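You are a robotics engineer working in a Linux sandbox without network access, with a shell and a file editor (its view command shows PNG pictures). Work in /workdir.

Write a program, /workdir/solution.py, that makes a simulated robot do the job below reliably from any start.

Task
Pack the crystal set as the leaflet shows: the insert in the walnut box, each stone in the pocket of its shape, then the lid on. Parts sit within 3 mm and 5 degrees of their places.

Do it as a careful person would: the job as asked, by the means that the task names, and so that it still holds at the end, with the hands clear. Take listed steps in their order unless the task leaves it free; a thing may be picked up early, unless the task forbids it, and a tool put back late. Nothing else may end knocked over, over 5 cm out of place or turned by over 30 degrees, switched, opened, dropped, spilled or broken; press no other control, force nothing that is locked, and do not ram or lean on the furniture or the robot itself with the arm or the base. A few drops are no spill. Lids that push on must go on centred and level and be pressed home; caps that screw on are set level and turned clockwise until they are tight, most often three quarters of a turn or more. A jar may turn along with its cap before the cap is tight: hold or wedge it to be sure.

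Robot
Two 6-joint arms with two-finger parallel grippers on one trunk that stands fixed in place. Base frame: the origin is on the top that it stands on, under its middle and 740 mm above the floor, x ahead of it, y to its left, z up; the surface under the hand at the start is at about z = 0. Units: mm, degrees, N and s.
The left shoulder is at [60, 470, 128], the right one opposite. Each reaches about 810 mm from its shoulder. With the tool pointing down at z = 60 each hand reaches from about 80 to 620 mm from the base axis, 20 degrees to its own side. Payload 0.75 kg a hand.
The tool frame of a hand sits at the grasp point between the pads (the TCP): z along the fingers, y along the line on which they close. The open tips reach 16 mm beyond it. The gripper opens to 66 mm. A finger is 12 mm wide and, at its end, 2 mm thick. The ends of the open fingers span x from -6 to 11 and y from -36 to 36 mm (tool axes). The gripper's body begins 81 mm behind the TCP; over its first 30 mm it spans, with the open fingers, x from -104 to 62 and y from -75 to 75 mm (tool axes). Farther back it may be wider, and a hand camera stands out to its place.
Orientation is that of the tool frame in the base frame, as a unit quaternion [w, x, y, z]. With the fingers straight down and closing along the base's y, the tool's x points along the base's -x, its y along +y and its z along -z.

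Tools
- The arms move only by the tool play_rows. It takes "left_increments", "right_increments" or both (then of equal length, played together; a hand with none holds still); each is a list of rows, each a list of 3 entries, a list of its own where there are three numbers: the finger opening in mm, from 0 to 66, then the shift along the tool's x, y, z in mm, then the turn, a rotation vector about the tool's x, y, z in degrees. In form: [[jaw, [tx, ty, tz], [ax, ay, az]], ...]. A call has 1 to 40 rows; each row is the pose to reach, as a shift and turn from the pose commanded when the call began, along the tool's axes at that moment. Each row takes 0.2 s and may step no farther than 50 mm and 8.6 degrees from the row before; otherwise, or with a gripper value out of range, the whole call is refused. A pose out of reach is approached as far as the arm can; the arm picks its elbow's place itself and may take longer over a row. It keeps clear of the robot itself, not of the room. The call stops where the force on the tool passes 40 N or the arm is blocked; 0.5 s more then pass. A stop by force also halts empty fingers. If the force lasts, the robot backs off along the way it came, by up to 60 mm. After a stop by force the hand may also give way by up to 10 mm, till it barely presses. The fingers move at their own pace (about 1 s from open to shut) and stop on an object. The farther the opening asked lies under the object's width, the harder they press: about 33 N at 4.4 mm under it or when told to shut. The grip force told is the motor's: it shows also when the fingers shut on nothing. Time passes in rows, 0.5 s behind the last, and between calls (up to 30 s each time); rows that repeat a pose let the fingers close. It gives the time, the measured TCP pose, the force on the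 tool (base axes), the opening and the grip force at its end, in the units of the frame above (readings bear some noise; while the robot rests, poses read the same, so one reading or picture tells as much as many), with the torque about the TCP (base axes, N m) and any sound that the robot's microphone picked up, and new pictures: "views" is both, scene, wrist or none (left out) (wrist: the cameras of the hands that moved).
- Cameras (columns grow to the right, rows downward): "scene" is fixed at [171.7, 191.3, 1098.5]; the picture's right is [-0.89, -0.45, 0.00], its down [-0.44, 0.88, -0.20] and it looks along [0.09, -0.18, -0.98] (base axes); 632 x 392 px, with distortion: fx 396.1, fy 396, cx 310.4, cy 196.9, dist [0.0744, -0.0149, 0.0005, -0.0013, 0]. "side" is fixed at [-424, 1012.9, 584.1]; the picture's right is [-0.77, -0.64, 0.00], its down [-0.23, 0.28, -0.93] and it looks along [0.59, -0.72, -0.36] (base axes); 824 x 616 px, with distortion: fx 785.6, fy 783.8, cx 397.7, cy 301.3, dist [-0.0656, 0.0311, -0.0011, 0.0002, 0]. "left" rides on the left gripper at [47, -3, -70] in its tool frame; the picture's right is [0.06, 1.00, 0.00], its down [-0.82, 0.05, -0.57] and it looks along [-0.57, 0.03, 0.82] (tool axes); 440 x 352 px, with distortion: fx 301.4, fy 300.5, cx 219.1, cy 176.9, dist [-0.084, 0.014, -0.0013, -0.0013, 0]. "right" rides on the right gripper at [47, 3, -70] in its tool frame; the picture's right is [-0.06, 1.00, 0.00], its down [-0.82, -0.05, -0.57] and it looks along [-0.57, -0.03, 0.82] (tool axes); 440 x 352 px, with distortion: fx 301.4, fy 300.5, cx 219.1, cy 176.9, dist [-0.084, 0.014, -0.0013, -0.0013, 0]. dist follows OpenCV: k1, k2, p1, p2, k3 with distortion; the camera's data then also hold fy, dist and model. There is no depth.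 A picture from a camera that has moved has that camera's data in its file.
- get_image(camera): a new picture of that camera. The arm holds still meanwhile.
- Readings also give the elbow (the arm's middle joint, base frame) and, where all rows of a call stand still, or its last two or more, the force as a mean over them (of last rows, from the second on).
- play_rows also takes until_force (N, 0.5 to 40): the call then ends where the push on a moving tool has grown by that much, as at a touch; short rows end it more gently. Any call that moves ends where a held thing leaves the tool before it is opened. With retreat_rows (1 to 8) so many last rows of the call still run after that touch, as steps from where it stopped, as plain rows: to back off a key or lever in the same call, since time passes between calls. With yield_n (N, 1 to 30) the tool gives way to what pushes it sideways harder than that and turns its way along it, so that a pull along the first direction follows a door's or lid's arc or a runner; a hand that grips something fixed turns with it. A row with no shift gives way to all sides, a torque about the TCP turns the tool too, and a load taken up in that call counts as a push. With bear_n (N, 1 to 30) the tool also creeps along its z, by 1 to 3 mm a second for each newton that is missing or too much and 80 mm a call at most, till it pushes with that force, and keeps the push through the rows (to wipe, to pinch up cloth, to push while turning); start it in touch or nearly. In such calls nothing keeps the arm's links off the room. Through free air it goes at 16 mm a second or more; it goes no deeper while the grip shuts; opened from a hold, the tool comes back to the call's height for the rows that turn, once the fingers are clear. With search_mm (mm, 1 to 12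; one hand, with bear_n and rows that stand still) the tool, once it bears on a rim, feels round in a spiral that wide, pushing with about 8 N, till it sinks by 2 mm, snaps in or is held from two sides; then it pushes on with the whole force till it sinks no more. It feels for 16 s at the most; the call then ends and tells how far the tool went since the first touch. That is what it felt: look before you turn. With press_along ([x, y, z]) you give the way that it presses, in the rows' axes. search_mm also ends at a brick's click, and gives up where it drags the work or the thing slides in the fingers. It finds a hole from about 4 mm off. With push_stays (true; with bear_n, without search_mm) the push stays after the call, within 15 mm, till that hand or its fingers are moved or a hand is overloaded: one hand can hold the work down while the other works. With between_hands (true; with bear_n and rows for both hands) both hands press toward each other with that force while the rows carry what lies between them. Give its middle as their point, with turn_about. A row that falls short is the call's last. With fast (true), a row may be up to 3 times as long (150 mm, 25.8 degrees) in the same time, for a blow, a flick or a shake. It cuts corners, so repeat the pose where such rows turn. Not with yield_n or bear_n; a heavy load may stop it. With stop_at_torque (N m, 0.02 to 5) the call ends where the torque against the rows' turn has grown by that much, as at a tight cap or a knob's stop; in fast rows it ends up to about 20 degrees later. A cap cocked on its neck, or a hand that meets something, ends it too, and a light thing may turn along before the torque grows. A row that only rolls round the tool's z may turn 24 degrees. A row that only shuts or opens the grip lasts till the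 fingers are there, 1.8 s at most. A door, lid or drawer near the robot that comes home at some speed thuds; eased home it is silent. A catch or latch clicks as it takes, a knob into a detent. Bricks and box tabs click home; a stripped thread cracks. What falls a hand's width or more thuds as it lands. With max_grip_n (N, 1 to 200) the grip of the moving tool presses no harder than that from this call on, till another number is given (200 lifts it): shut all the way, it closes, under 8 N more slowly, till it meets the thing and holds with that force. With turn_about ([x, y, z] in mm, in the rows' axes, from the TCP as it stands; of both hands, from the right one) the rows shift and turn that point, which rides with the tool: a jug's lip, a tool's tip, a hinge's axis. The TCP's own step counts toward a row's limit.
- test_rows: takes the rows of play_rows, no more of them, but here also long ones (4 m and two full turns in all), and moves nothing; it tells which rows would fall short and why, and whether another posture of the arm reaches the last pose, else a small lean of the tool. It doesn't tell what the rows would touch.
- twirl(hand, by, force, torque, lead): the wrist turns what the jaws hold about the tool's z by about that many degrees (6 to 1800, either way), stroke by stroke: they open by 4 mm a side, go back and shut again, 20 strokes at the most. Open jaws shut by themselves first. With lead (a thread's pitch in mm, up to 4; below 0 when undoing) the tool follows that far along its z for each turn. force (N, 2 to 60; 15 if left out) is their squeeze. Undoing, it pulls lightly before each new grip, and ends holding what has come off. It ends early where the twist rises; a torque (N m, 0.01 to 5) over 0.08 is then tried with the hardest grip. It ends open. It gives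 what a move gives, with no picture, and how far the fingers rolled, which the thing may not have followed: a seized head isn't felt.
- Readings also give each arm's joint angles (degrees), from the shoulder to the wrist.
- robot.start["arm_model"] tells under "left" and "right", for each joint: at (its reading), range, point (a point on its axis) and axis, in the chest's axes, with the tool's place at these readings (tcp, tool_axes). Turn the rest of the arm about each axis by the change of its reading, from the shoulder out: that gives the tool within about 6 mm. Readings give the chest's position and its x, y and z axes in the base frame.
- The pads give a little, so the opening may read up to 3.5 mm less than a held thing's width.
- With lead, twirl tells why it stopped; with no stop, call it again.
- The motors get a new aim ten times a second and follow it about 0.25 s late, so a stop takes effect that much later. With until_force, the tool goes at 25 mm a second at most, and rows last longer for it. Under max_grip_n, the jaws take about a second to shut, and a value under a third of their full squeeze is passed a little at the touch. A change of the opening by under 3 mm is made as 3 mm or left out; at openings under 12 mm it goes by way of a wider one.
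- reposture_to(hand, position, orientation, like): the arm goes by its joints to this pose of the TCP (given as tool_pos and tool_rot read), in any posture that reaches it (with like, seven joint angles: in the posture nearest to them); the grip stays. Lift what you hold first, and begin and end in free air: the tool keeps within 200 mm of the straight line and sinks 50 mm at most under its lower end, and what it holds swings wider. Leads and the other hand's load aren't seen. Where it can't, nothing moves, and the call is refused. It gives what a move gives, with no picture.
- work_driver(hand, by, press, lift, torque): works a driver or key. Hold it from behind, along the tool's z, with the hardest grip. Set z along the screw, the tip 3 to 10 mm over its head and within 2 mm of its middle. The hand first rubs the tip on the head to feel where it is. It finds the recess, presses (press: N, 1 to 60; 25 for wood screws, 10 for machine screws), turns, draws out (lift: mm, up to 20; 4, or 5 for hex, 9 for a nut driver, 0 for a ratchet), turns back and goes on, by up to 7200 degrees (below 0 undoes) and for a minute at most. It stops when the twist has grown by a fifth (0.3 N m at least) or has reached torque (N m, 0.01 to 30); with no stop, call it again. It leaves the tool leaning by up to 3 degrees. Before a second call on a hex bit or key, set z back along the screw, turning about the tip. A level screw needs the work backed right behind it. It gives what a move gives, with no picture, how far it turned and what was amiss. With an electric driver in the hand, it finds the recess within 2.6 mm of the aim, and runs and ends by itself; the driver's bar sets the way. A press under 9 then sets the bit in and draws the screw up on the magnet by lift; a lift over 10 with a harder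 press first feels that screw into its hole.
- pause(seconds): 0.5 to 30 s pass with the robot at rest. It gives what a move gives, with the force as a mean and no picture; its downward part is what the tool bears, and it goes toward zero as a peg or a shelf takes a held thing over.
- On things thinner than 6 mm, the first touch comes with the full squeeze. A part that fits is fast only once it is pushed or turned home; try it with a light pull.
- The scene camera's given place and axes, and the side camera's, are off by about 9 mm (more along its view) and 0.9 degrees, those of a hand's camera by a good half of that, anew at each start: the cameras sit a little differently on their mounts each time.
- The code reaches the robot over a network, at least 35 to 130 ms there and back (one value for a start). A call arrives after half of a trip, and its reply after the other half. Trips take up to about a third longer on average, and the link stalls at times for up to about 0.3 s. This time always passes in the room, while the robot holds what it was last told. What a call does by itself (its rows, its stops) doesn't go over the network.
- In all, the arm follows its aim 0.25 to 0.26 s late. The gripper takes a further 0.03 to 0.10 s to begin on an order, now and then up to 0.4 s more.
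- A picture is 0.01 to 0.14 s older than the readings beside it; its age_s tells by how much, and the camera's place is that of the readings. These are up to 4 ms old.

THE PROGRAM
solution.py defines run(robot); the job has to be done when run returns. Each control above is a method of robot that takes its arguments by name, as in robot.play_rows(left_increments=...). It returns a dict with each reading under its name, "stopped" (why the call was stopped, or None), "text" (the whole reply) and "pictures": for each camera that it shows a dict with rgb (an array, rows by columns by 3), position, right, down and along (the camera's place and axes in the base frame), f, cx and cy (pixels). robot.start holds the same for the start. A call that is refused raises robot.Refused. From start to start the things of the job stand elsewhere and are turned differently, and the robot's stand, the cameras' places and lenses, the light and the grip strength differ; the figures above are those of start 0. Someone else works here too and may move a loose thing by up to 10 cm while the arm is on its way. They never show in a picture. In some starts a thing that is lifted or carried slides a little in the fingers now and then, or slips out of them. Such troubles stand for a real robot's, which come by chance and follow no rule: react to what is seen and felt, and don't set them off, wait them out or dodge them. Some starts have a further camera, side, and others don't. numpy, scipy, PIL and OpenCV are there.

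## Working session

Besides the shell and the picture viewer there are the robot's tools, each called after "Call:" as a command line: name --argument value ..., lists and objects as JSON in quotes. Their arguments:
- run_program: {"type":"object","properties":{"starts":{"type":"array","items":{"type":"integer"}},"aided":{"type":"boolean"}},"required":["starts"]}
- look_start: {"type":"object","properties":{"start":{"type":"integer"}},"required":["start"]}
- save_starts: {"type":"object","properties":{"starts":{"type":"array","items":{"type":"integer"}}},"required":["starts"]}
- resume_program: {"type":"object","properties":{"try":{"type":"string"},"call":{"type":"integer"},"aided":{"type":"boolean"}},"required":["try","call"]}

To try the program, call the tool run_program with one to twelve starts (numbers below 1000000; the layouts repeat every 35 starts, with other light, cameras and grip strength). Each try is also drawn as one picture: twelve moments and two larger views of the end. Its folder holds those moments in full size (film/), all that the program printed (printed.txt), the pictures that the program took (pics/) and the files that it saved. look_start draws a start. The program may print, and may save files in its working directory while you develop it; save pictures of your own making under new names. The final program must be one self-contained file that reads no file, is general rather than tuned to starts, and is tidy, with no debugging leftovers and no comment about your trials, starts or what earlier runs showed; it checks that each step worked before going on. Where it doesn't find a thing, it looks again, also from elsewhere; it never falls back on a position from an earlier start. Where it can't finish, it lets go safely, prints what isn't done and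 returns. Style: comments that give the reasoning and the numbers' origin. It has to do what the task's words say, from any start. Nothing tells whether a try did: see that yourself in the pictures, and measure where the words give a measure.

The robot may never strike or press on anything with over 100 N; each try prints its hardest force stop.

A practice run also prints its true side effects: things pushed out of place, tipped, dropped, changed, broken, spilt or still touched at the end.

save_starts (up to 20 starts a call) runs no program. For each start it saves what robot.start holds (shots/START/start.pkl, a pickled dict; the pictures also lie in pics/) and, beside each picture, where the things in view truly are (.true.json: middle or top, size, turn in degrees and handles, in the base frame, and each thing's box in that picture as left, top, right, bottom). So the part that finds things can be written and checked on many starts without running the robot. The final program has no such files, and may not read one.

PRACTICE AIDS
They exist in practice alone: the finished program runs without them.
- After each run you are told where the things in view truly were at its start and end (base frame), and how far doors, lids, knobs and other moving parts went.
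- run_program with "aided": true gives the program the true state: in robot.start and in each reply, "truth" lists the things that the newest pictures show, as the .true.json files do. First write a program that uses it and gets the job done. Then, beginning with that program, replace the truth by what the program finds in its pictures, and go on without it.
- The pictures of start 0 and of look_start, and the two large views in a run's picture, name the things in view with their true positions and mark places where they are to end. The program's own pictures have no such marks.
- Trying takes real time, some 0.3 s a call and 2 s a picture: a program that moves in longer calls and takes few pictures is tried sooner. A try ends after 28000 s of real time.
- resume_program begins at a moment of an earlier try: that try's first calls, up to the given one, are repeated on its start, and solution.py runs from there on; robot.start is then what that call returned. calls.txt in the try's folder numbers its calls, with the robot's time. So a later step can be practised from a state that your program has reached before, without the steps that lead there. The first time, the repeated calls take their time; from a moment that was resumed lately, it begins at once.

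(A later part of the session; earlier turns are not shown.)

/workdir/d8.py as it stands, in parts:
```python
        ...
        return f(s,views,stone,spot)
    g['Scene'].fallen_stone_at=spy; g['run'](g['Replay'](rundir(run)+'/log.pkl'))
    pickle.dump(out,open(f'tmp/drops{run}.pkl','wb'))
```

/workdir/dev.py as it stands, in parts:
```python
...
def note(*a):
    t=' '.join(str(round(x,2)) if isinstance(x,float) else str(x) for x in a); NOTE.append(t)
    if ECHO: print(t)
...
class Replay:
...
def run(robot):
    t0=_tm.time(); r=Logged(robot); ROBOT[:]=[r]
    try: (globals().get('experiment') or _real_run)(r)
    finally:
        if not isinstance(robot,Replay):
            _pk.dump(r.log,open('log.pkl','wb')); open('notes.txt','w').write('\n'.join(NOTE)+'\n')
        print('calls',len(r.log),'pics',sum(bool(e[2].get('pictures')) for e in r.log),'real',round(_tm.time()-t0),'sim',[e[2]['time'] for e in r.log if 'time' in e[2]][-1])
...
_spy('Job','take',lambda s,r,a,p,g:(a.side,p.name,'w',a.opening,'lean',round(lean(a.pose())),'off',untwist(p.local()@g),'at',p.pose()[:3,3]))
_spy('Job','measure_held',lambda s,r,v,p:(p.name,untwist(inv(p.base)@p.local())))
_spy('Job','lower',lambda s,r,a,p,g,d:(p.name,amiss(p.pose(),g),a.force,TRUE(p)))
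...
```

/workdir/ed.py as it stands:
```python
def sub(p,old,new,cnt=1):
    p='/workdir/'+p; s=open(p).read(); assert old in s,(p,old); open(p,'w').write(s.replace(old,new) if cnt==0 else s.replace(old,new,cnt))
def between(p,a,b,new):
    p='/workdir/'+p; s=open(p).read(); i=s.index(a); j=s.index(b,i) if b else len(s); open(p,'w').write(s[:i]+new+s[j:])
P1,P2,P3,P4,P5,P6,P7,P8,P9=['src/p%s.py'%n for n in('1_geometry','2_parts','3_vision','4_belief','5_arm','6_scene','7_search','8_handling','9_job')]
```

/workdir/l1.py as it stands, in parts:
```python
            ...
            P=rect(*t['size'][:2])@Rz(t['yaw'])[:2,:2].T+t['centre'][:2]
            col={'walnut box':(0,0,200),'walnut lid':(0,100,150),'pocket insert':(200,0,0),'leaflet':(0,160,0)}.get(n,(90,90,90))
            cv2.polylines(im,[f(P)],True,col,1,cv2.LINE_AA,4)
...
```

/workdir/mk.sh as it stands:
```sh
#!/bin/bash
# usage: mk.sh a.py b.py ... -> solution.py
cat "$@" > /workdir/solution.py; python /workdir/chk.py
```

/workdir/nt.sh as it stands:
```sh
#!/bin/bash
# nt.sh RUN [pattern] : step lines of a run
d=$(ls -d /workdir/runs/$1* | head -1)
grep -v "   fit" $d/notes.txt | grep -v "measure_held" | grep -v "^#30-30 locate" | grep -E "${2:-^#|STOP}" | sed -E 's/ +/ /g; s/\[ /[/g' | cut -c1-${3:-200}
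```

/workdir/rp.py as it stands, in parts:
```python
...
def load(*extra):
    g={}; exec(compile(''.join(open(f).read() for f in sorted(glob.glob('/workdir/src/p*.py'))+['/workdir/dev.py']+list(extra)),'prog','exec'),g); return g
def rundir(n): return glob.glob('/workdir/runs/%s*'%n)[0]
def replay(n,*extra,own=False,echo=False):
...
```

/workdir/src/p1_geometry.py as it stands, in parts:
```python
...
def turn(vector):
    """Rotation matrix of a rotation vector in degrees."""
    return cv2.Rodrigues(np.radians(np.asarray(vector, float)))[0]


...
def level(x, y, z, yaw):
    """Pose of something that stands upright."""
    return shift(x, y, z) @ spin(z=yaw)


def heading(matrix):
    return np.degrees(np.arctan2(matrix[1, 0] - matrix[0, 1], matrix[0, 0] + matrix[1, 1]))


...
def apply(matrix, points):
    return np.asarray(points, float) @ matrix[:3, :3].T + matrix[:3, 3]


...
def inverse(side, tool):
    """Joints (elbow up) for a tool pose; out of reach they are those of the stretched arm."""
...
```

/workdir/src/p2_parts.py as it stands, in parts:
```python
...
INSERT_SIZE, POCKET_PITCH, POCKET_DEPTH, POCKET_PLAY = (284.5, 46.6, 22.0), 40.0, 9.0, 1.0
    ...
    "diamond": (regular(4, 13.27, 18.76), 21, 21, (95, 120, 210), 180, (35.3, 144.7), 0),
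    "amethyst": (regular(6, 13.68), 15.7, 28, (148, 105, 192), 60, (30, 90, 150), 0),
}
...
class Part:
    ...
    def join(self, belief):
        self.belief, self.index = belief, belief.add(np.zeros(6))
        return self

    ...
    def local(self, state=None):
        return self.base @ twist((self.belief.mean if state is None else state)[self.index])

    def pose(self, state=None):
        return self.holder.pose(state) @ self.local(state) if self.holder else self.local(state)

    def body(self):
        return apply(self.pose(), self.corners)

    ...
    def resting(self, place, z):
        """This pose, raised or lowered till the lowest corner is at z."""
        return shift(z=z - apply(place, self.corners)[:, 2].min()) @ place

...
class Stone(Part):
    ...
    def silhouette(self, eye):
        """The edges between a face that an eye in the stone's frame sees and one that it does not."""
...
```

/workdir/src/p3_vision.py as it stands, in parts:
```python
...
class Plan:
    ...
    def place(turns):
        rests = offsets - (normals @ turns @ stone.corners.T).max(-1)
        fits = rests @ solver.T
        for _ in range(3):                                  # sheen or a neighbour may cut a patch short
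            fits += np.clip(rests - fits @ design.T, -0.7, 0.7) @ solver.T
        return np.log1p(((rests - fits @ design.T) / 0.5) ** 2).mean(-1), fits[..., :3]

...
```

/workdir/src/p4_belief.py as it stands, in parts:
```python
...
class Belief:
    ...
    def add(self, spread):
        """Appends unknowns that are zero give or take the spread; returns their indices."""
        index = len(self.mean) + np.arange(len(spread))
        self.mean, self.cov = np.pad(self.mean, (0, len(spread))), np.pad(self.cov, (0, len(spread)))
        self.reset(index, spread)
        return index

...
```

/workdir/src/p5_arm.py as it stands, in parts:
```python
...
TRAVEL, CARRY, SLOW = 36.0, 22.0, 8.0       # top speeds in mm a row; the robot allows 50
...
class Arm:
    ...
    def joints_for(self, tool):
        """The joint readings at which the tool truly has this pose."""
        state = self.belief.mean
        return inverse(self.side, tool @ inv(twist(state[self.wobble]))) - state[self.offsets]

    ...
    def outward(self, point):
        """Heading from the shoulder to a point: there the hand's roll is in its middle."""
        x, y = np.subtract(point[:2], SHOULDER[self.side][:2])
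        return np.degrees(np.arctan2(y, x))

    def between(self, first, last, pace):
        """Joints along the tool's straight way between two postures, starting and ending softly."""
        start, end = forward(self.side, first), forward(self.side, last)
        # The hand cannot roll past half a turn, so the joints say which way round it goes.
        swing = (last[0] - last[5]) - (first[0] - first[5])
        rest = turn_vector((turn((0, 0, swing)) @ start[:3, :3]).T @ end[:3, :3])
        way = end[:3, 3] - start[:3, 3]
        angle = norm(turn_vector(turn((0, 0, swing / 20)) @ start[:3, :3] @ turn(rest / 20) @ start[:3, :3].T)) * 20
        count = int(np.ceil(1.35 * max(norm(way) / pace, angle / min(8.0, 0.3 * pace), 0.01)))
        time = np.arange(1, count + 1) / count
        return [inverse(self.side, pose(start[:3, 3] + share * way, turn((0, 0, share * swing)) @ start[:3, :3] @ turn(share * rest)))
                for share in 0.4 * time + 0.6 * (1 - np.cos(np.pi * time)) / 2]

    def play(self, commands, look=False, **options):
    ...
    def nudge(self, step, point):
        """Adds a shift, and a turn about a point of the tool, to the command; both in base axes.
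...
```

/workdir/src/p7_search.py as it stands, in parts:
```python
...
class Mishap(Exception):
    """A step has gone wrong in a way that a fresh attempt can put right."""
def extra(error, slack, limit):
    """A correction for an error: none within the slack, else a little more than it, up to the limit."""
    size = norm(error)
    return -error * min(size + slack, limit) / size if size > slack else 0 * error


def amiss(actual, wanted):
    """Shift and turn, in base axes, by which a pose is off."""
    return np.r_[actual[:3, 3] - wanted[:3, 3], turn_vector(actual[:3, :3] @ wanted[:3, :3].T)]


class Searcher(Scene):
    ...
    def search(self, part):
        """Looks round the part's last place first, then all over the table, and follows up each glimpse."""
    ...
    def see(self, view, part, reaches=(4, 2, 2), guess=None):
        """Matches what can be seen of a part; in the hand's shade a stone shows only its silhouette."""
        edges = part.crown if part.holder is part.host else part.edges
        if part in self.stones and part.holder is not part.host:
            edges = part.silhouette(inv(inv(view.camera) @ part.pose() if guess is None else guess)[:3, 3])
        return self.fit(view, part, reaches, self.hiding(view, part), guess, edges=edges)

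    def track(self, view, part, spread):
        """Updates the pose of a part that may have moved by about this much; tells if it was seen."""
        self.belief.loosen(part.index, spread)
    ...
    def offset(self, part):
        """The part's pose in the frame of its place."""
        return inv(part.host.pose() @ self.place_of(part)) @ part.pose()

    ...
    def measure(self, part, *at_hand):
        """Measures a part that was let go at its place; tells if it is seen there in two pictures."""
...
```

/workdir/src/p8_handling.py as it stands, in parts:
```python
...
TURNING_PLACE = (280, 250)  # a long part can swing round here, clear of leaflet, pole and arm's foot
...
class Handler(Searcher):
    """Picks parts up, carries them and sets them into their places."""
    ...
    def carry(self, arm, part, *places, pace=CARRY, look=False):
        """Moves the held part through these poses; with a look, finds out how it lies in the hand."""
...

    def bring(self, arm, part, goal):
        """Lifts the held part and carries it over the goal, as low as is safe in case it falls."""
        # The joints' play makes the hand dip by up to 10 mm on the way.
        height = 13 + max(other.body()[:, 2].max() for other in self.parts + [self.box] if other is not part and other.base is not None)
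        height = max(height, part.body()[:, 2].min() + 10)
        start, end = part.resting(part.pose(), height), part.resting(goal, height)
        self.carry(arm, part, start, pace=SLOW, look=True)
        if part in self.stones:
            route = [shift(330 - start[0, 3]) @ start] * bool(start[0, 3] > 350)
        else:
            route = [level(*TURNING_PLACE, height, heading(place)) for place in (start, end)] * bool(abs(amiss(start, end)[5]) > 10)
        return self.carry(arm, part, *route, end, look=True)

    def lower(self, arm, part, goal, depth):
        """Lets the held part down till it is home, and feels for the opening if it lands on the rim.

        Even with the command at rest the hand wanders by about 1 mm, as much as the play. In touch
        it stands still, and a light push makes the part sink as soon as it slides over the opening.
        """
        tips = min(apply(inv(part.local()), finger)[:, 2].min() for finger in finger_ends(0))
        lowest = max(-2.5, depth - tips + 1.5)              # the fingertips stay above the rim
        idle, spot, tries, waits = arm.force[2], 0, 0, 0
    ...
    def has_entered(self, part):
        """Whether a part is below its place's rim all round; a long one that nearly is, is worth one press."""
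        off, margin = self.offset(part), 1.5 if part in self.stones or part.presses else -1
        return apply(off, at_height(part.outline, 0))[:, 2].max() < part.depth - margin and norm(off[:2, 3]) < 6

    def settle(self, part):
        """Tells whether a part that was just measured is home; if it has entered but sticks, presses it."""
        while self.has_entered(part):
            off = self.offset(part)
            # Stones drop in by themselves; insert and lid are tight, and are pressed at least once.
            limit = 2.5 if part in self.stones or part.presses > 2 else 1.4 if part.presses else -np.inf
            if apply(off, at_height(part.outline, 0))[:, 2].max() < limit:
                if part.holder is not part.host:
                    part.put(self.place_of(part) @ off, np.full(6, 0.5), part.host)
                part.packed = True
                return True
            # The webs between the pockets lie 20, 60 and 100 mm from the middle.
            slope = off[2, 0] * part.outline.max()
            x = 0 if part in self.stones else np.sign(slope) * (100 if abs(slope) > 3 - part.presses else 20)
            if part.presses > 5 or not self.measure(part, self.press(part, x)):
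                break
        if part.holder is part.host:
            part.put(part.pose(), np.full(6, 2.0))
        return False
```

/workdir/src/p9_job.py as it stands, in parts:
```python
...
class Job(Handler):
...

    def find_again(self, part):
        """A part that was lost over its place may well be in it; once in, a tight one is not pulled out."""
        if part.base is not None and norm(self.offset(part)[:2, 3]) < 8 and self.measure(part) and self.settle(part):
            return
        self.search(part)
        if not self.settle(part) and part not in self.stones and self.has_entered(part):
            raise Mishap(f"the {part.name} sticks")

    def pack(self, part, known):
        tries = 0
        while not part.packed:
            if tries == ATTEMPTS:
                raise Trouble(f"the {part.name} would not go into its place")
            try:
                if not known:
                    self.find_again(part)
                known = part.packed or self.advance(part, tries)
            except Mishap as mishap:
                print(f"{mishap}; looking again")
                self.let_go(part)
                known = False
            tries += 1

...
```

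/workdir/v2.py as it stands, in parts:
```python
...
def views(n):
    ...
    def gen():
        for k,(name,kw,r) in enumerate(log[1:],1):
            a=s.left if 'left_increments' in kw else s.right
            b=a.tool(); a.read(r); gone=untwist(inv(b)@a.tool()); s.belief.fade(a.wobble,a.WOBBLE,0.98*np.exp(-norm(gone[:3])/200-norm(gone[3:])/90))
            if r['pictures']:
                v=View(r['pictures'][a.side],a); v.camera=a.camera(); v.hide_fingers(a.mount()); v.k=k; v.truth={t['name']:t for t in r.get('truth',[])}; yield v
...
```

```bash
cd /workdir && cat > fin.py <<'E'
"""fin.py RUNPREFIX... : final true offsets relative to the insert (aided runs)"""
import sys,glob,pickle,numpy as np
names=['cube','drop','star','heart','oval','diamond','amethyst']; per=[90,360,60,360,180,180,60]
for d in sorted(set(sum([glob.glob('/workdir/runs/%s*'%a) for a in sys.argv[1:]],[]))):
    L=pickle.load(open(d+'/log.pkl','rb')); T={}
    for e in L:
        for t in e[2].get('truth') or []: T[t['name']]=t
    g=lambda n:next(t for k,t in T.items() if n in k)
    ins=g('insert'); s=''
    for n,p in zip(names,per):
        t=g(n); s+=' %s %+d/%d%s'%(n[:2],(t['yaw']-ins['yaw']+p/2)%p-p/2,t['centre'][2],'' if t['tilt']<2 else 't%d'%t['tilt'])
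    print(d.split('/')[-1],'ins',ins['centre'][2],s,'lid',np.subtract(g('walnut lid')['centre'],ins['centre']),g('walnut lid')['tilt'])
E
python fin.py 013 015 016 020 021; for r in 021_start14 021_start18; do ./nt.sh $r | grep -E "take .* (insert|lid)"; done; grep -h "measure \(cube\|drop\|star\|heart\|oval\|diamond\|amethyst\)" runs/021*/notes.txt | sed -E 's/ +/ /g; s/\[ /[/g' | awk '{print $3,$4,$5,$6,$7,$8,$9,$14,$15}' | sort | head -50
```

```text
013_start0 ins 17.0  cu +0/29 dr +0/29 st +0/29 he +0/29 ov +0/29 di +1/29 am +0/33 lid [ 0.  0. 20.] 0
015_start1 ins 17.0  cu +0/30 dr +0/30 st +1/30 he +0/30 ov +0/30 di +0/30 am +0/33 lid [ 0.  1. 20.] 0
015_start2 ins 18.0  cu +0/30 dr +0/30 st +0/30 he -1/30 ov +1/30 di +0/30 am +0/34 lid [ 1. -1. 19.] 0
015_start3 ins 17.0  cu +0/29 dr +1/29 st +1/29 he +0/29 ov +0/29 di +1/29 am +1/33 lid [ 0.  0. 20.] 0
015_start4 ins 17.0  cu +0/29 dr +0/29 st +0/29 he +0/29 ov +1/29 di +0/29 am +0/33 lid [ 1. -1. 20.] 0
015_start5 ins 17.0  cu +2/29 dr +0/29 st +0/29 he +1/29 ov +0/29 di +0/29 am +0/33 lid [-1.  0. 20.] 0
015_start6 ins 17.0  cu +0/29 dr +0/29 st -1/29 he -1/29 ov +2/29 di +0/29 am -1/33 lid [-1.  1. 20.] 0
016_start1 ins 17.0  cu +0/29 dr +1/29 st +0/29 he -1/29 ov +0/29 di +0/30 am +0/33 lid [ 0. -1. 20.] 0
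016_start7 ins 17.0  cu +0/29 dr +1/29 st +1/29 he +0/29 ov +1/29 di +0/29 am +0/33 lid [ 1. -1. 20.] 0
020_start10 ins 17.0  cu +1/30 dr +0/30 st +0/30t180 he +0/30 ov +0/30 di +0/30t180 am +0/33 lid [ 1. -1. 20.] 0
020_start12 ins 17.0  cu +2/30t90 dr -179/30t180 st +0/30 he +1/30 ov +0/30 di +0/30 am +0/33 lid [114.  92.   0.] 180
021_start11 ins 17.0  cu +0/29 dr +0/29 st +0/29 he +0/29 ov +2/29 di +0/29 am +1/33 lid [ 0. -1. 20.] 0
021_start13 ins 17.0  cu +0/30 dr +0/30 st +1/30 he -1/30 ov +0/30 di +1/30 am +0/33 lid [-1.  0. 20.] 0
021_start14 ins 17.0  cu +0/30 dr +0/30 st +1/30 he +0/30 ov +0/30 di +1/29 am +1/33 lid [ 1. -1. 20.] 0
021_start15 ins 17.0  cu +0/29 dr +0/29 st +0/30 he +0/30 ov -1/30 di +0/30 am +0/33 lid [ 1. -1. 20.] 0
021_start18 ins 17.0  cu -1/30 dr +0/30 st +0/30 he +0/30 ov -3/30 di +1/30 am +0/33 lid [ 0.  0. 20.] 0
021_start19 ins 17.0  cu +0/29 dr +1/29 st +0/29 he +0/29 ov +0/29 di +0/29 am +2/33 lid [ 1. -1. 20.] 0
#30-43 take left insert w 46.5 lean 1 off [1.04 -0.15 1.24 -0.36 -0.81 -0.22] at [395.27 37.13 0.1 ]
#314-328 take left lid w 57.6 lean 1 off [0.54 -0.2 0.51 -0.36 -0.74 0.01] at [351.54 359.12 0.35]
#32-43 take left insert w 46.4 lean 0 off [0.38 -0.11 -0.75 -0.29 -0.34 -0.43] at [395.33 46.34 0.04]
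#286-303 take left lid w 57.3 lean 2 off [-0.15 -0.78 1.41 -1.47 -0.37 -0.37] at [367.84 367.91 0.04]
amethyst [-0.19 -0.21 1.43 0.24 3.67 0.63] -89.0, 0,
amethyst [-0.52 -0.8 0.51 -0.49 2.32 0.37] -30.0, 0,
amethyst [-0.52 0.34 0.83 -2.47 1.74 -0.4 33.0], -30.0,
amethyst [-0.56 -1.14 0.52 -2.3 1.2 0.54] -29.0, 0,
amethyst [0.27 0.08 0.86 0.02 2.89 1.53] -28.0, 0,
amethyst [0.47 0.14 0.88 0.04 2.33 -0.18] -90.0, 0,
cube [-0.14 -0.54 0.18 -0.18 -1.08 0.19] 0.0, 0,
cube [-0.36 -0.66 0.11 0.35 -1.66 0.17] 0.0, 0,
cube [-0.57 -0.35 0.13 0.41 -0.65 -0.09] 0.0, 0,
cube [-1.41 -0.41 0.71 0.72 1.08 -0.53] -1.0, 0,
cube [0.67 -0.51 -0.01 0.28 0.36 -0.34] 0.0, 0,
cube [1.17 0.13 0.26 0.51 -1.84 -0.36] 0.0, 0,
diamond [-0.05 0.26 0.46 -0.13 2.27 0.3 30.0], -90.0,
diamond [-0.54 0.14 -0.11 0.09 1.24 -0.41] -90.0, 0,
diamond [-0.78 0.5 -0.28 0.64 1.02 0.53] -89.0, 0,
diamond [-0.94 0.31 0.07 0.15 2.39 0.25] -89.0, 0,
diamond [-1.46 0.63 0.31 0.51 2.64 0.09] -90.0, 0,
diamond [-2.07 0.41 1.02 1.57 4.12 0.42] -89.0, 0,
drop [-0.06 0.68 -0.15 -0.2 -0.78 -0.47] -90.0, 0,
drop [-0.53 0.75 0. 0.17 0.77 -0.14] -90.0, 0,
drop [0.63 0.94 -0.24 -0.04 -1.44 -0.31] -90.0, 0,
drop [0.8 0.39 0.68 -0.17 -0.34 -0.29] -90.0, 0,
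drop [1.11 0.28 -0.07 -0.17 -1.21 0.61] -89.0, 0,
drop [1.26 0.34 0.15 -0.15 -1.48 -0.09] -90.0, 0,
heart [-0.45 0.98 -0. 1.4 0.18 -0.35] -91.0, 0,
heart [0.08 0.98 0.14 1.15 0.38 0.21] -90.0, 0,
heart [0.15 0.77 -0.55 1.16 0.16 -0.05] -90.0, 0,
heart [0.46 0.69 -0.01 1.03 0.39 0.27] -90.0, 0,
heart [0.46 0.89 0.03 0.53 0.46 -0.29] -91.0, 0,
heart [0.86 0.28 -0.17 0.49 0.17 0.14] -90.0, 0,
oval [-0.03 -0.32 -0.07 -0.4 0.1 -0.98] -91.0, 0,
oval [-0.48 0.18 -0.18 -0.07 0.23 0.22] -90.0, 0,
oval [-0.52 0.09 0.03 0.42 0.35 -2.38] -93.0, 0,
oval [0.33 -0.51 -0.09 -0.42 0.27 -0.11] -90.0, 0,
oval [0.54 -0.23 -0.1 0.18 0.74 0.24] -90.0, 0,
oval [0.7 0.38 0.02 -0.5 0.11 1.51] -88.0, 0,
star [-0.61 0.19 0.75 0.09 0.52 1.04] -29.0, 0,
star [-1.02 0.66 -0.21 0.62 0.75 0.08] -30.0, 0,
star [-1.43 0.03 1.38 0.35 0.86 0.65] -29.0, 0,
star [0.06 -0.44 -0.03 -0.33 -0.29 0.44] -29.0, 0,
star [0.44 1.09 1.75 0.21 0.81 -0.09] -30.0, 0,
star [0.96 -0.22 0.97 0.39 -0.1 -0.1 30.0], -30.0,
```

```bash
cd /workdir && python - <<'E'
from ed import *
between(P8,'    def bring(self, arm, part, goal):','    def lower(self','''    def bring(self, arm, part, goal):
        """Lifts the held part and carries it over the goal, as low as is safe in case it falls."""
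        def shifted(place, x, y):
            # The part keeps its heading as far as the hand's roll allows.
            waist, *_, roll = arm.joints_for(place @ inv(part.local()))
            roll += arm.outward((x, y)) - waist
            return level(x, y, place[2, 3], roll - np.clip(roll, -160, 160)) @ pose(rotation=place[:3, :3])

        # The joints' play makes the hand dip by up to 10 mm on the way.
        height = 13 + max(other.body()[:, 2].max() for other in self.parts + [self.box] if other is not part and other.base is not None)
        height = max(height, part.body()[:, 2].min() + 10)
        start, end, route = part.resting(part.pose(), height), part.resting(goal, height), []
        self.carry(arm, part, start, pace=SLOW, look=True)
        if part in self.stones and start[0, 3] > 350:       # the hand turns only once it is clear of the leaflet
            route = [shifted(start, 330, start[1, 3])]
        elif part not in self.stones and abs(amiss(start, end)[5]) > 25:
            route = [shifted(place, TURNING_PLACE[0], TURNING_PLACE[1] * arm.sign) for place in (start, end)]
        return self.carry(arm, part, *route, end, look=True)

''')
sub(P5,'''        return [inverse(self.side, pose(start[:3, 3] + share * way, turn((0, 0, share * swing)) @ start[:3, :3] @ turn(share * rest)))
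                for share in 0.4 * time + 0.6 * (1 - np.cos(np.pi * time)) / 2]
''','''        path = np.array([inverse(self.side, pose(start[:3, 3] + share * way, turn((0, 0, share * swing)) @ start[:3, :3] @ turn(share * rest)))
                         for share in 0.4 * time + 0.6 * (1 - np.cos(np.pi * time)) / 2])
        # Midway the roll may swing out farther than at either end; its range ends at 175 degrees.
        path[:, 5] = np.clip(np.degrees(np.unwrap(np.radians(path[:, 5]))), -172, 172)
        return list(path)
''')
sub(P8,'''            off = self.offset(part)
            # Stones drop in by themselves''','''            off = self.offset(part)
            # A pocket's play lets a stone sit up to 11 degrees askew; the task allows 5.
            if part in self.stones and abs(heading(off)) > 4.3:
                break
            # Stones drop in by themselves''')
between(P9,'    def find_again(self, part):','    def pack(self','''    def find_again(self, part):
        """A part that was lost over its place may well be in it; once in, a tight one is not pulled out."""
        near = part.base is not None and norm(self.offset(part)[:2, 3]) < 8
        if not (near and self.measure(part) and self.has_entered(part)):
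            self.search(part)
        if not self.settle(part) and part not in self.stones and self.has_entered(part):
            raise Mishap(f"the {part.name} sticks")

''')
E
cat > x7.py <<'E'
# fault injection: the amethyst is let go 8 degrees askew once; the lid's first seat is aborted before lowering
_release=Handler.release; DONE=set()
def _skew_release(self,arm,part):
    if part.name in ('amethyst','oval') and part.name not in DONE and norm(self.offset(part)[:2,3])<8:
        DONE.add(part.name)
        for _ in range(4): arm.nudge(np.r_[0,0,0,0,0,2.2],part.pose()[:3,3])
        note('#INJECT skew',part.name)
    return _release(self,arm,part)
Handler.release=_skew_release
E
./mk.sh src/p*.py dev.py x7.py; cat rp.py; python - <<'E'
import numpy as np; print(np.__version__)
E
```

```text
check ok 1828 lines
import sys,glob,os
sys.path.insert(0,'/workdir')
def load(*extra):
    g={}; exec(compile(''.join(open(f).read() for f in sorted(glob.glob('/workdir/src/p*.py'))+['/workdir/dev.py']+list(extra)),'prog','exec'),g); return g
def rundir(n): return glob.glob('/workdir/runs/%s*'%n)[0]
def replay(n,*extra,own=False,echo=False):
    if own: g={}; exec(compile(open(rundir(n)+'/solution.py').read(),'prog','exec'),g)
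    else: g=load(*extra)
    g['ECHO']=echo
    g["JOBS"]=J=[]; init=g["Job"].__init__
    def keep(s,r): J.append(s); init(s,r)
    g["Job"].__init__=keep
    try: g['run'](g['Replay'](rundir(n)+'/log.pkl'))
    except EOFError as e: print('replay ended',e)
    return g
2.3.5
```

```bash
cd /workdir && cat > t1.py <<'E'
from rp import *
g=replay('021_start15')
L=g['ROBOT'][0].log
print(len(L)); print('\n'.join(n for n in g['NOTE'] if n.startswith('#') and 'measure_held' not in n)[-900:])
import numpy as np
for n,k,r in L[401:405]:
    rows=k.get('left_increments'); print(len(rows), np.round(rows[-1][1]),np.round(rows[-1][2]))
E
time python t1.py
```

```text
the insert is not where it was; looking again
the way of the lid is blocked; looking again
the way of the lid is blocked; looking again
the way of the lid is blocked; looking again
The set is packed.
calls 533 pics 174 real 45 sim 867.0
533
#447-461 take left lid w 57.6 lean 1 off [ 0.43  0.38  1.11  0.7  -0.9  -0.05] at [287.64 514.98  -0.11]
#464-471 set_down lid True goal tilt 0 lean 3 [287.75 515.07  -0.11] ('true', [292.0, 506.0, 17.0], 132.0, 0, [0.0, 34.0])
#474-476 examine lid True [285.38 506.37  34.  ] [289.05 509.56  17.04] 0 132 ('true', [292.0, 506.0, 17.0], 132.0, 0, [0.0, 34.0])
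#476-494 take left lid w 57.6 lean 1 off [ 0.05 -0.13 -0.24 -0.27  0.8  -0.35] at [289.4  507.65  -0.13]
#500-510 lower lid [ 0.65 -1.27  0.81 -0.73  0.13  0.09] [-1.1  0.8 13.5] ('true', [227.0, 109.0, 40.0], -90.0, 1, [20.0, 61.0])
#513-515 measure lid [ 0.24  0.89 -0.21 -0.14 -0.55  0.04] ('true', [227.0, 110.0, 37.0], -90.0, 0, [20.0, 54.0])
#515-530 press lid 20.0 ('true', [227.0, 109.0, 37.0], -90.0, 0, [20.0, 54.0])
#530-531 measure lid [ 1.72  0.99 -0.26 -0.03 -0.13  0.08] ('true', [227.0, 109.0, 37.0], -90.0, 0, [20.0, 54.0])
2 [-0. -0. -0.] [-0. -0. -0.]
12 [  6.  -2. -66.] [1. 1. 0.]
20 [186. 213.  14.] [-5. -1. 24.]Traceback (most recent call last):
  File "/workdir/t1.py", line 7, in <module>
    rows=k.get('left_increments'); print(len(rows), np.round(rows[-1][1]),np.round(rows[-1][2]))
                                         ~~~^^^^^^
TypeError: object of type 'NoneType' has no len()

real	0m45.989s
user	0m45.036s
sys	0m0.762s
```

Call:
run_program --starts '[15,20]' --aided true

```text
start 15: the program ran to its end; ended at 852 s after 506 calls; force stops 0; side effects: none; picture: runs/022_start15/film.png
truly, at the start (base frame, mm): pocket insert middle [261.0, 349.0, 11.0], turned 2.0 degrees; jasper cube middle [313.0, -191.0, 15.0], turned -77.0 degrees; carnelian drop middle [256.0, -118.0, 15.0], turned -22.0 degrees; calcite star middle [188.0, -186.0, 15.0], turned -82.0 degrees; aventurine heart middle [379.0, -123.0, 15.0], turned -127.0 degrees; amazonite oval middle [190.0, -116.0, 15.0], turned -32.0 degrees; lapis diamond middle [250.0, -189.0, 15.0], turned -117.0 degrees; amethyst point middle [317.0, -121.0, 18.0], turned -72.0 degrees; walnut lid middle [290.0, 524.0, 17.0], turned 131.0 degrees; walnut box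 middle [224.0, 110.0, 10.0], turned -90.0 degrees; sorting tray middle [284.0, -155.0, 5.0], turned -92.0 degrees; leaflet middle [560.0, -9.0, 133.0], turned -88.0 degrees
truly, at the end (base frame, mm): pocket insert middle [226.0, 110.0, 17.0], turned -90.0 degrees; jasper cube middle [227.0, 231.0, 29.0], turned 0.0 degrees; carnelian drop middle [227.0, 190.0, 29.0], turned -90.0 degrees; calcite star middle [226.0, 151.0, 29.0], turned -30.0 degrees; aventurine heart middle [225.0, 111.0, 29.0], turned -90.0 degrees; amazonite oval middle [226.0, 70.0, 29.0], turned -87.0 degrees; lapis diamond middle [224.0, 30.0, 29.0], turned -90.0 degrees; amethyst point middle [225.0, -10.0, 33.0], turned -22.0 degrees; walnut lid middle [290.0, 524.0, 17.0], turned 131.0 degrees; barrel bead middle [208.0, -409.0, 22.0], turned -90.0 degrees; round bead middle [208.0, -465.0, 19.0], turned -90.0 degrees; wheel bead middle [264.0, -465.0, 15.0], turned -90.0 degrees; bead board middle [264.0, -465.0, 7.0], turned -90.0 degrees; faceted bead middle [320.0, -465.0, 18.0], turned -90.0 degrees; wheel bead middle [208.0, -521.0, 15.0], turned -90.0 degrees; wheel bead middle [264.0, -521.0, 15.0], turned -90.0 degrees
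the amethyst is not seen to sit in its place; looking again
the amethyst is not where it was; looking again
the amethyst is not where it was; looking again
the amethyst is not where it was; looking again
the amethyst is not where it was; looking again
the amethyst is not where it was; looking again
the amethyst is not where it was; looking again
the amethyst is not where it was; looking again
the amethyst is not where it was; looking again
the amethyst is not where it was; looking again
the amethyst is not where it was; looking again
the amethyst is not where it was; looking again
Stopped: the amethyst would not go into its place. Not packed: amethyst, lid.
calls 507 pics 172 real 753 sim 852.2

start 20: the program ran to its end; ended at 762 s after 447 calls; force stops 0; side effects: none; picture: runs/022_start20/film.png
truly, at the start (base frame, mm): pocket insert middle [382.0, 332.0, 11.0], turned 2.0 degrees; jasper cube middle [304.0, -261.0, 15.0], turned -70.0 degrees; carnelian drop middle [239.0, -195.0, 15.0], turned -15.0 degrees; calcite star middle [180.0, -271.0, 15.0], turned -75.0 degrees; aventurine heart middle [363.0, -185.0, 15.0], turned -120.0 degrees; amazonite oval middle [174.0, -201.0, 15.0], turned -25.0 degrees; lapis diamond middle [241.0, -266.0, 15.0], turned -110.0 degrees; amethyst point middle [301.0, -191.0, 18.0], turned -65.0 degrees; walnut lid middle [388.0, 515.0, 17.0], turned -126.0 degrees; walnut box middle [274.0, 110.0, 10.0], turned -90.0 degrees; leaflet middle [539.0, 40.0, 133.0], turned -89.0 degrees; sorting tray middle [272.0, -228.0, 5.0], turned -85.0 degrees; barrel bead middle [258.0, -409.0, 22.0], turned -90.0 degrees; faceted bead middle [370.0, -465.0, 18.0], turned -90.0 degrees; wheel bead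 middle [314.0, -465.0, 15.0], turned -90.0 degrees; bead board middle [314.0, -465.0, 7.0], turned -90.0 degrees
truly, at the end (base frame, mm): pocket insert middle [276.0, 110.0, 17.0], turned -90.0 degrees; jasper cube middle [276.0, 231.0, 29.0], turned -1.0 degrees; carnelian drop middle [277.0, 190.0, 29.0], turned -91.0 degrees; calcite star middle [276.0, 151.0, 29.0], turned -30.0 degrees; aventurine heart middle [275.0, 110.0, 29.0], turned -90.0 degrees; amazonite oval middle [275.0, 70.0, 29.0], turned 91.0 degrees; lapis diamond middle [276.0, 30.0, 29.0], turned -90.0 degrees; amethyst point middle [276.0, -10.0, 33.0], turned -22.0 degrees; walnut lid middle [388.0, 515.0, 17.0], turned -126.0 degrees; barrel bead middle [258.0, -409.0, 22.0], turned -90.0 degrees; round bead middle [258.0, -465.0, 19.0], turned -90.0 degrees; wheel bead middle [314.0, -465.0, 15.0], turned -90.0 degrees; bead board middle [314.0, -465.0, 7.0], turned -90.0 degrees; wheel bead middle [258.0, -521.0, 15.0], turned -90.0 degrees; faceted bead middle [370.0, -465.0, 18.0], turned -90.0 degrees; wheel bead middle [314.0, -521.0, 15.0], turned -90.0 degrees
the amethyst is not seen to sit in its place; looking again
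the amethyst is not where it was; looking again
the amethyst is not where it was; looking again
the amethyst is not where it was; looking again
the amethyst is not where it was; looking again
the amethyst is not where it was; looking again
the amethyst is not where it was; looking again
the amethyst is not where it was; looking again
the amethyst is not where it was; looking again
the amethyst is not where it was; looking again
the amethyst is not where it was; looking again
the amethyst is not where it was; looking again
Stopped: the amethyst would not go into its place. Not packed: amethyst, lid.
calls 448 pics 168 real 678 sim 762.4
```

```bash
cd /workdir && grep -A45 "INJECT skew amethyst" runs/022_start20/notes.txt | cut -c1-170 | sed -E 's/ +/ /g'
```

```text
#INJECT skew amethyst
 fit1077 c383 r cradle n=139 sh=0.96/0.76 su=1.0 [-0.05 0.05 -0.16 0. -0.09 0.02]
 fit1078 c383 r insert n=190 sh=1.00/1.00 su=2.3 [-0.13 0.57 0.36 -0.02 0.08 0.15]
 fit1079 c383 r amethyst n=66 sh=1.00/1.00 su=1.4 [-0.68 1. -1.61 0.7 3.16 -0.26]
 fit1080 c383 r amethyst n=66 sh=1.00/1.00 su=1.4 [-0.7 0.99 -1.56 0.64 3.19 -0.3 ]
 fit1081 c385 r cradle n=121 sh=0.99/0.96 su=0.8 [-0.05 -0.37 -0.01 -0.04 0. -0. ]
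 fit1082 c385 r insert n=107 sh=1.00/1.00 su=0.3 [-0.02 0.02 0.03 -0.01 0. 0.03]
 fit1083 c385 r amethyst n=61 sh=0.92/0.78 su=0.6 [ 0.2 0.01 -0.46 -0.05 -0.37 -0.1 ]
#383-385 measure amethyst [-0.36 -0.02 0.76 0.21 2.68 7.94] ('true', [276.0, -10.0, 33.0], -22.0, 0, [19.0, 47.0])
 fit1084 c386 r cradle n=130 sh=1.00/1.00 su=2.5 [ 0.07 0.32 -0.03 0.03 -0.01 0.02]
 fit1085 c386 r insert n=106 sh=0.99/0.86 su=0.3 [ 0.07 0.19 0.01 -0.01 0. 0.06]
 fit1086 c386 r amethyst n=60 sh=1.00/1.00 su=0.2 [-0.03 0.17 0.02 0.36 -0.33 -0.2 ]
 fit1087 c386 r amethyst n=65 sh=0.98/0.94 su=0.3 [-0.03 0.22 0.06 0.55 -0.43 -0.24]
 fit1088 c387 r cradle n=117 sh=0.97/0.91 su=0.9 [-0.04 -0.21 -0.24 -0.01 -0.03 -0.04]
 fit1089 c387 r insert n=87 sh=1.00/1.00 su=0.9 [ 0.01 -0.25 0.03 -0. -0.04 -0.06]
 fit1090 c387 r amethyst n=63 sh=0.95/0.84 su=0.6 [ 0.22 -0.15 -0.2 -0.35 -0.27 0.04]
#385-387 measure amethyst [-0.21 0.04 0.56 0.45 1.98 7.75] ('true', [276.0, -10.0, 33.0], -22.0, 0, [19.0, 47.0])
 fit1091 c389 l amethyst n=66 sh=0.85/0.48 su=0.9 [-0.82 -0.77 -0.13 -0.18 1.36 0.48]
 fit1092 c390 l amethyst n=55 sh=0.71/0.21 su=0.2 [ 0.03 0.08 0.04 -0.03 -0.01 -0.09]
 fit1093 c390 l amethyst n=55 sh=0.71/0.21 su=0.2 [ 0.04 0.09 0.05 -0.02 -0.02 -0.07]
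#387-390 take !! Mishap('the amethyst is not where it was')
 fit1094 c392 l cradle n=76 sh=1.00/1.00 su=0.8 [-0.14 0.19 0.31 0.02 0.01 -0.01]
 fit1095 c392 l insert n=51 sh=1.00/1.00 su=0.3 [-0.08 -0.02 0. -0.02 -0. 0.11]
 fit1096 c392 l amethyst n=64 sh=0.98/0.92 su=1.2 [ 0.61 0.42 -0.8 -0.19 -3.12 -0.41]
 fit1097 c392 l amethyst n=65 sh=0.98/0.92 su=1.1 [ 0.54 0.42 -0.89 -0.11 -2.96 -0.46]
 fit1098 c393 l cradle n=86 sh=1.00/1.00 su=1.4 [-0.07 0.5 0.4 0.01 0.01 -0. ]
 fit1099 c393 l insert n=94 sh=1.00/1.00 su=1.4 [-0.11 0.23 0.09 -0.18 -0.1 -0.09]
 fit1100 c393 l amethyst n=55 sh=1.00/1.00 su=1.6 [ 0.77 0.27 1.68 -0.31 -0.35 0.1 ]
#390-393 measure amethyst [ 0.18 -0.01 1.14 -0.1 -0.12 7.93] ('true', [276.0, -10.0, 33.0], -22.0, 0, [19.0, 47.0])
 fit1101 c395 r amethyst n=60 sh=0.77/0.37 su=0.6 [ 0.08 -0.08 -0.74 -0.69 -0.19 0.31]
 fit1102 c396 r amethyst n=59 sh=0.76/0.38 su=0.9 [-0.43 -0.36 0.1 -0.41 0.43 -0.22]
 n396 e [ 0.23 0.97 24.61] F [0.5 1.2 1.7] spot step [-0.6 -1.2 -6. 0. 0. 0. ]
 n397 e [-0.62 -1.02 18.04] F [0.2 1.6 1.4] spot step [ 0.7 1.6 -6. 0. 0. 0. ]
 n398 e [-0.29 -0.32 11.19] F [-0.9 -1.4 -0.2] spot step [ 0. -0.1 -6. 0. 0. 0. ]
 n399 e [0.72 1.71 6.78] F [1. 0.3 1.7] spot step [-1. -2.1 0. 0. 0. 0. ]
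 n400 e [-0.42 -0.6 2.74] F [0.8 1.3 0.4] spot step [ 0.7 1. -1.7 0. 0. 0. ]
 n401 e [-0.83 -0.78 2.16] F [-0.8 -2.5 1. ] spot step [ 1.2 1.1 -1.2 0. 0. 0. ]
 n402 e [-0.91 -0.82 1.31] F [-2. -4.6 1.5] spot step [ 1.3 1.2 -0.3 0. 0. 0. ]
 fit1103 c405 r amethyst n=49 sh=0.63/0.17 su=0.6 [-0.02 -0.3 -0.11 0.23 0.21 -0.08]
 fit1104 c405 r amethyst n=48 sh=0.62/0.16 su=0.6 [-0.02 -0.3 -0.11 0.23 0.2 -0.08]
#393-405 take !! Mishap('the amethyst is not where it was')
 fit1105 c407 r cradle n=133 sh=0.99/0.79 su=0.7 [ 0.3 0.29 -0.04 0.02 -0.03 -0. ]
 fit1106 c407 r insert n=107 sh=1.00/1.00 su=0.4 [ 0.2 0.03 -0.1 0.02 -0.05 -0.05]
 fit1107 c407 r amethyst n=63 sh=0.95/0.83 su=0.8 [ 0.19 0.49 -0.4 1.92 1.21 0.01]
 fit1108 c407 r amethyst n=55 sh=1.00/1.00 su=0.7 [ 0.34 0.15 -0.86 0.87 1.44 -0.24]
 fit1109 c408 r cradle n=119 sh=0.99/0.97 su=1.0 [ 0.26 -0.41 -0.18 -0.02 -0.02 0.01]
```

```bash
cd /workdir && python - <<'E'
from ed import *
sub(P7,'''            edges = part.silhouette(inv(inv(view.camera) @ part.pose() if guess is None else guess)[:3, 3])
''','''            edges = part.silhouette(inv(inv(view.camera) @ part.pose() if guess is None else guess)[:3, 3])
            # What lies down in a pocket does not show.
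            sunk = abs(apply(inv(self.insert.pose()) @ part.pose(), edges["at"])) < np.divide(INSERT_SIZE, (2, 2, 1)) - 1.5
            edges = edges[~sunk.all(1)]
''')
sub('dev.py',"if not isinstance(robot,Replay):","if not isinstance(robot,Replay) or robot.live:")
E
cat > res.sh <<'E'
#!/bin/bash
# res.sh RUN CALL extra.py... : build that replays RUN's log up to CALL and then goes live (use with resume_program)
r=$1; c=$2; shift; shift
printf "_dev_run=run\ndef run(robot): return _dev_run(Replay('/workdir/runs/$r/log.pkl',robot,$c))\n" > tmp/res.py
./mk.sh src/p*.py dev.py "$@" tmp/res.py
E
chmod +x res.sh
sed -n '384,388p' runs/022_start20/calls.txt | cut -c1-160; ./res.sh 022_start20 385 x7.py
cat > t1.py <<'E'
from rp import *
g=replay('022_start20','/workdir/x7.py')
N=g['NOTE']; i=[k for k,n in enumerate(N) if 'skew amethyst' in n][0]
print('\n'.join(n[:100] for n in N[i:i+60] if 'amethyst' in n))
E
python t1.py
```

```text
384 601.3 s play_rows
385 603.4 s play_rows
386 604.5 s play_rows
387 607.7 s play_rows
388 613.3 s play_rows
check ok 1833 lines
the amethyst is not seen to sit in its place; looking again
calls 392 pics 131 real 39 sim 620.4
replay ended diverged at 392
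#INJECT skew amethyst
   fit1079 c383 r amethyst n=66 sh=1.00/1.00 su=1.4 [-0.7   0.99 -1.56  0.68  3.18 -0.38]
   fit1080 c383 r amethyst n=66 sh=1.00/1.00 su=1.4 [-0.7   0.99 -1.58  0.67  3.18 -0.27]
   fit1083 c385 r amethyst n=61 sh=0.92/0.78 su=0.6 [ 0.22  0.01 -0.46 -0.07 -0.39 -0.07]
#383-385 measure amethyst [-0.35 -0.01  0.75  0.2   2.65  7.95] ('true', [276.0, -10.0, 33.0], -22.0
   fit1086 c386 r amethyst n=59 sh=1.00/1.00 su=0.2 [ 0.01  0.13 -0.07  0.3  -0.37 -0.18]
   fit1087 c386 r amethyst n=55 sh=1.00/1.00 su=0.2 [ 0.06 -0.02 -0.24 -0.18 -0.28 -0.35]
   fit1090 c387 r amethyst n=62 sh=0.94/0.79 su=0.5 [ 0.19 -0.11 -0.12 -0.27 -0.3  -0.01]
#385-387 measure amethyst [-0.18 -0.01  0.51  0.28  1.97  7.77] ('true', [276.0, -10.0, 33.0], -22.0
   fit1091 c389 l amethyst n=49 sh=1.00/1.00 su=0.5 [-0.32 -0.83  0.21 -0.42 -0.34  0.36]
   fit1092 c390 l amethyst n=50 sh=1.00/1.00 su=0.2 [-0.08  0.12 -0.04  0.08  0.02  0.02]
```

Call:
resume_program --try "022_start20" --call 385 --aided true

```text
start 20: the program ran to its end; ended at 752 s after 89 calls; force stops 0; side effects: none; picture: runs/023_start20/film.png
truly, at the start (base frame, mm): pocket insert middle [382.0, 332.0, 11.0], turned 2.0 degrees; jasper cube middle [304.0, -261.0, 15.0], turned -70.0 degrees; carnelian drop middle [239.0, -195.0, 15.0], turned -15.0 degrees; calcite star middle [180.0, -271.0, 15.0], turned -75.0 degrees; aventurine heart middle [363.0, -185.0, 15.0], turned -120.0 degrees; amazonite oval middle [174.0, -201.0, 15.0], turned -25.0 degrees; lapis diamond middle [241.0, -266.0, 15.0], turned -110.0 degrees; amethyst point middle [301.0, -191.0, 18.0], turned -65.0 degrees; walnut lid middle [388.0, 515.0, 17.0], turned -126.0 degrees; walnut box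 middle [274.0, 110.0, 10.0], turned -90.0 degrees; leaflet middle [539.0, 40.0, 133.0], turned -89.0 degrees; sorting tray middle [272.0, -228.0, 5.0], turned -85.0 degrees; barrel bead middle [258.0, -409.0, 22.0], turned -90.0 degrees; faceted bead middle [370.0, -465.0, 18.0], turned -90.0 degrees; wheel bead middle [314.0, -465.0, 15.0], turned -90.0 degrees; bead board middle [314.0, -465.0, 7.0], turned -90.0 degrees
truly, at the end (base frame, mm): pocket insert middle [274.0, 108.0, 17.0], turned -90.0 degrees; jasper cube middle [275.0, 229.0, 29.0], turned -1.0 degrees; carnelian drop middle [276.0, 188.0, 29.0], turned -91.0 degrees; calcite star middle [275.0, 149.0, 29.0], turned -31.0 degrees; aventurine heart middle [274.0, 108.0, 29.0], turned -91.0 degrees; amazonite oval middle [273.0, 69.0, 29.0], turned 90.0 degrees; lapis diamond middle [273.0, 28.0, 29.0], turned -90.0 degrees; amethyst point middle [274.0, -12.0, 33.0], turned -30.0 degrees; walnut lid middle [274.0, 109.0, 37.0], turned -90.0 degrees; barrel bead middle [258.0, -409.0, 22.0], turned -90.0 degrees; round bead middle [258.0, -465.0, 19.0], turned -90.0 degrees; wheel bead middle [314.0, -465.0, 15.0], turned -90.0 degrees; wheel bead middle [258.0, -521.0, 15.0], turned -90.0 degrees; bead board middle [314.0, -465.0, 7.0], turned -90.0 degrees; wheel bead middle [314.0, -521.0, 15.0], turned -90.0 degrees; faceted bead middle [370.0, -465.0, 18.0], turned -90.0 degrees
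the amethyst is not seen to sit in its place; looking again
The set is packed.
calls 475 pics 151 real 152 sim 752.1
```

```bash
cd /workdir; rm -rf src_old4; cp -r src src_old4; ./mk.sh src/p*.py dev.py
```

```text
check ok 1822 lines
```

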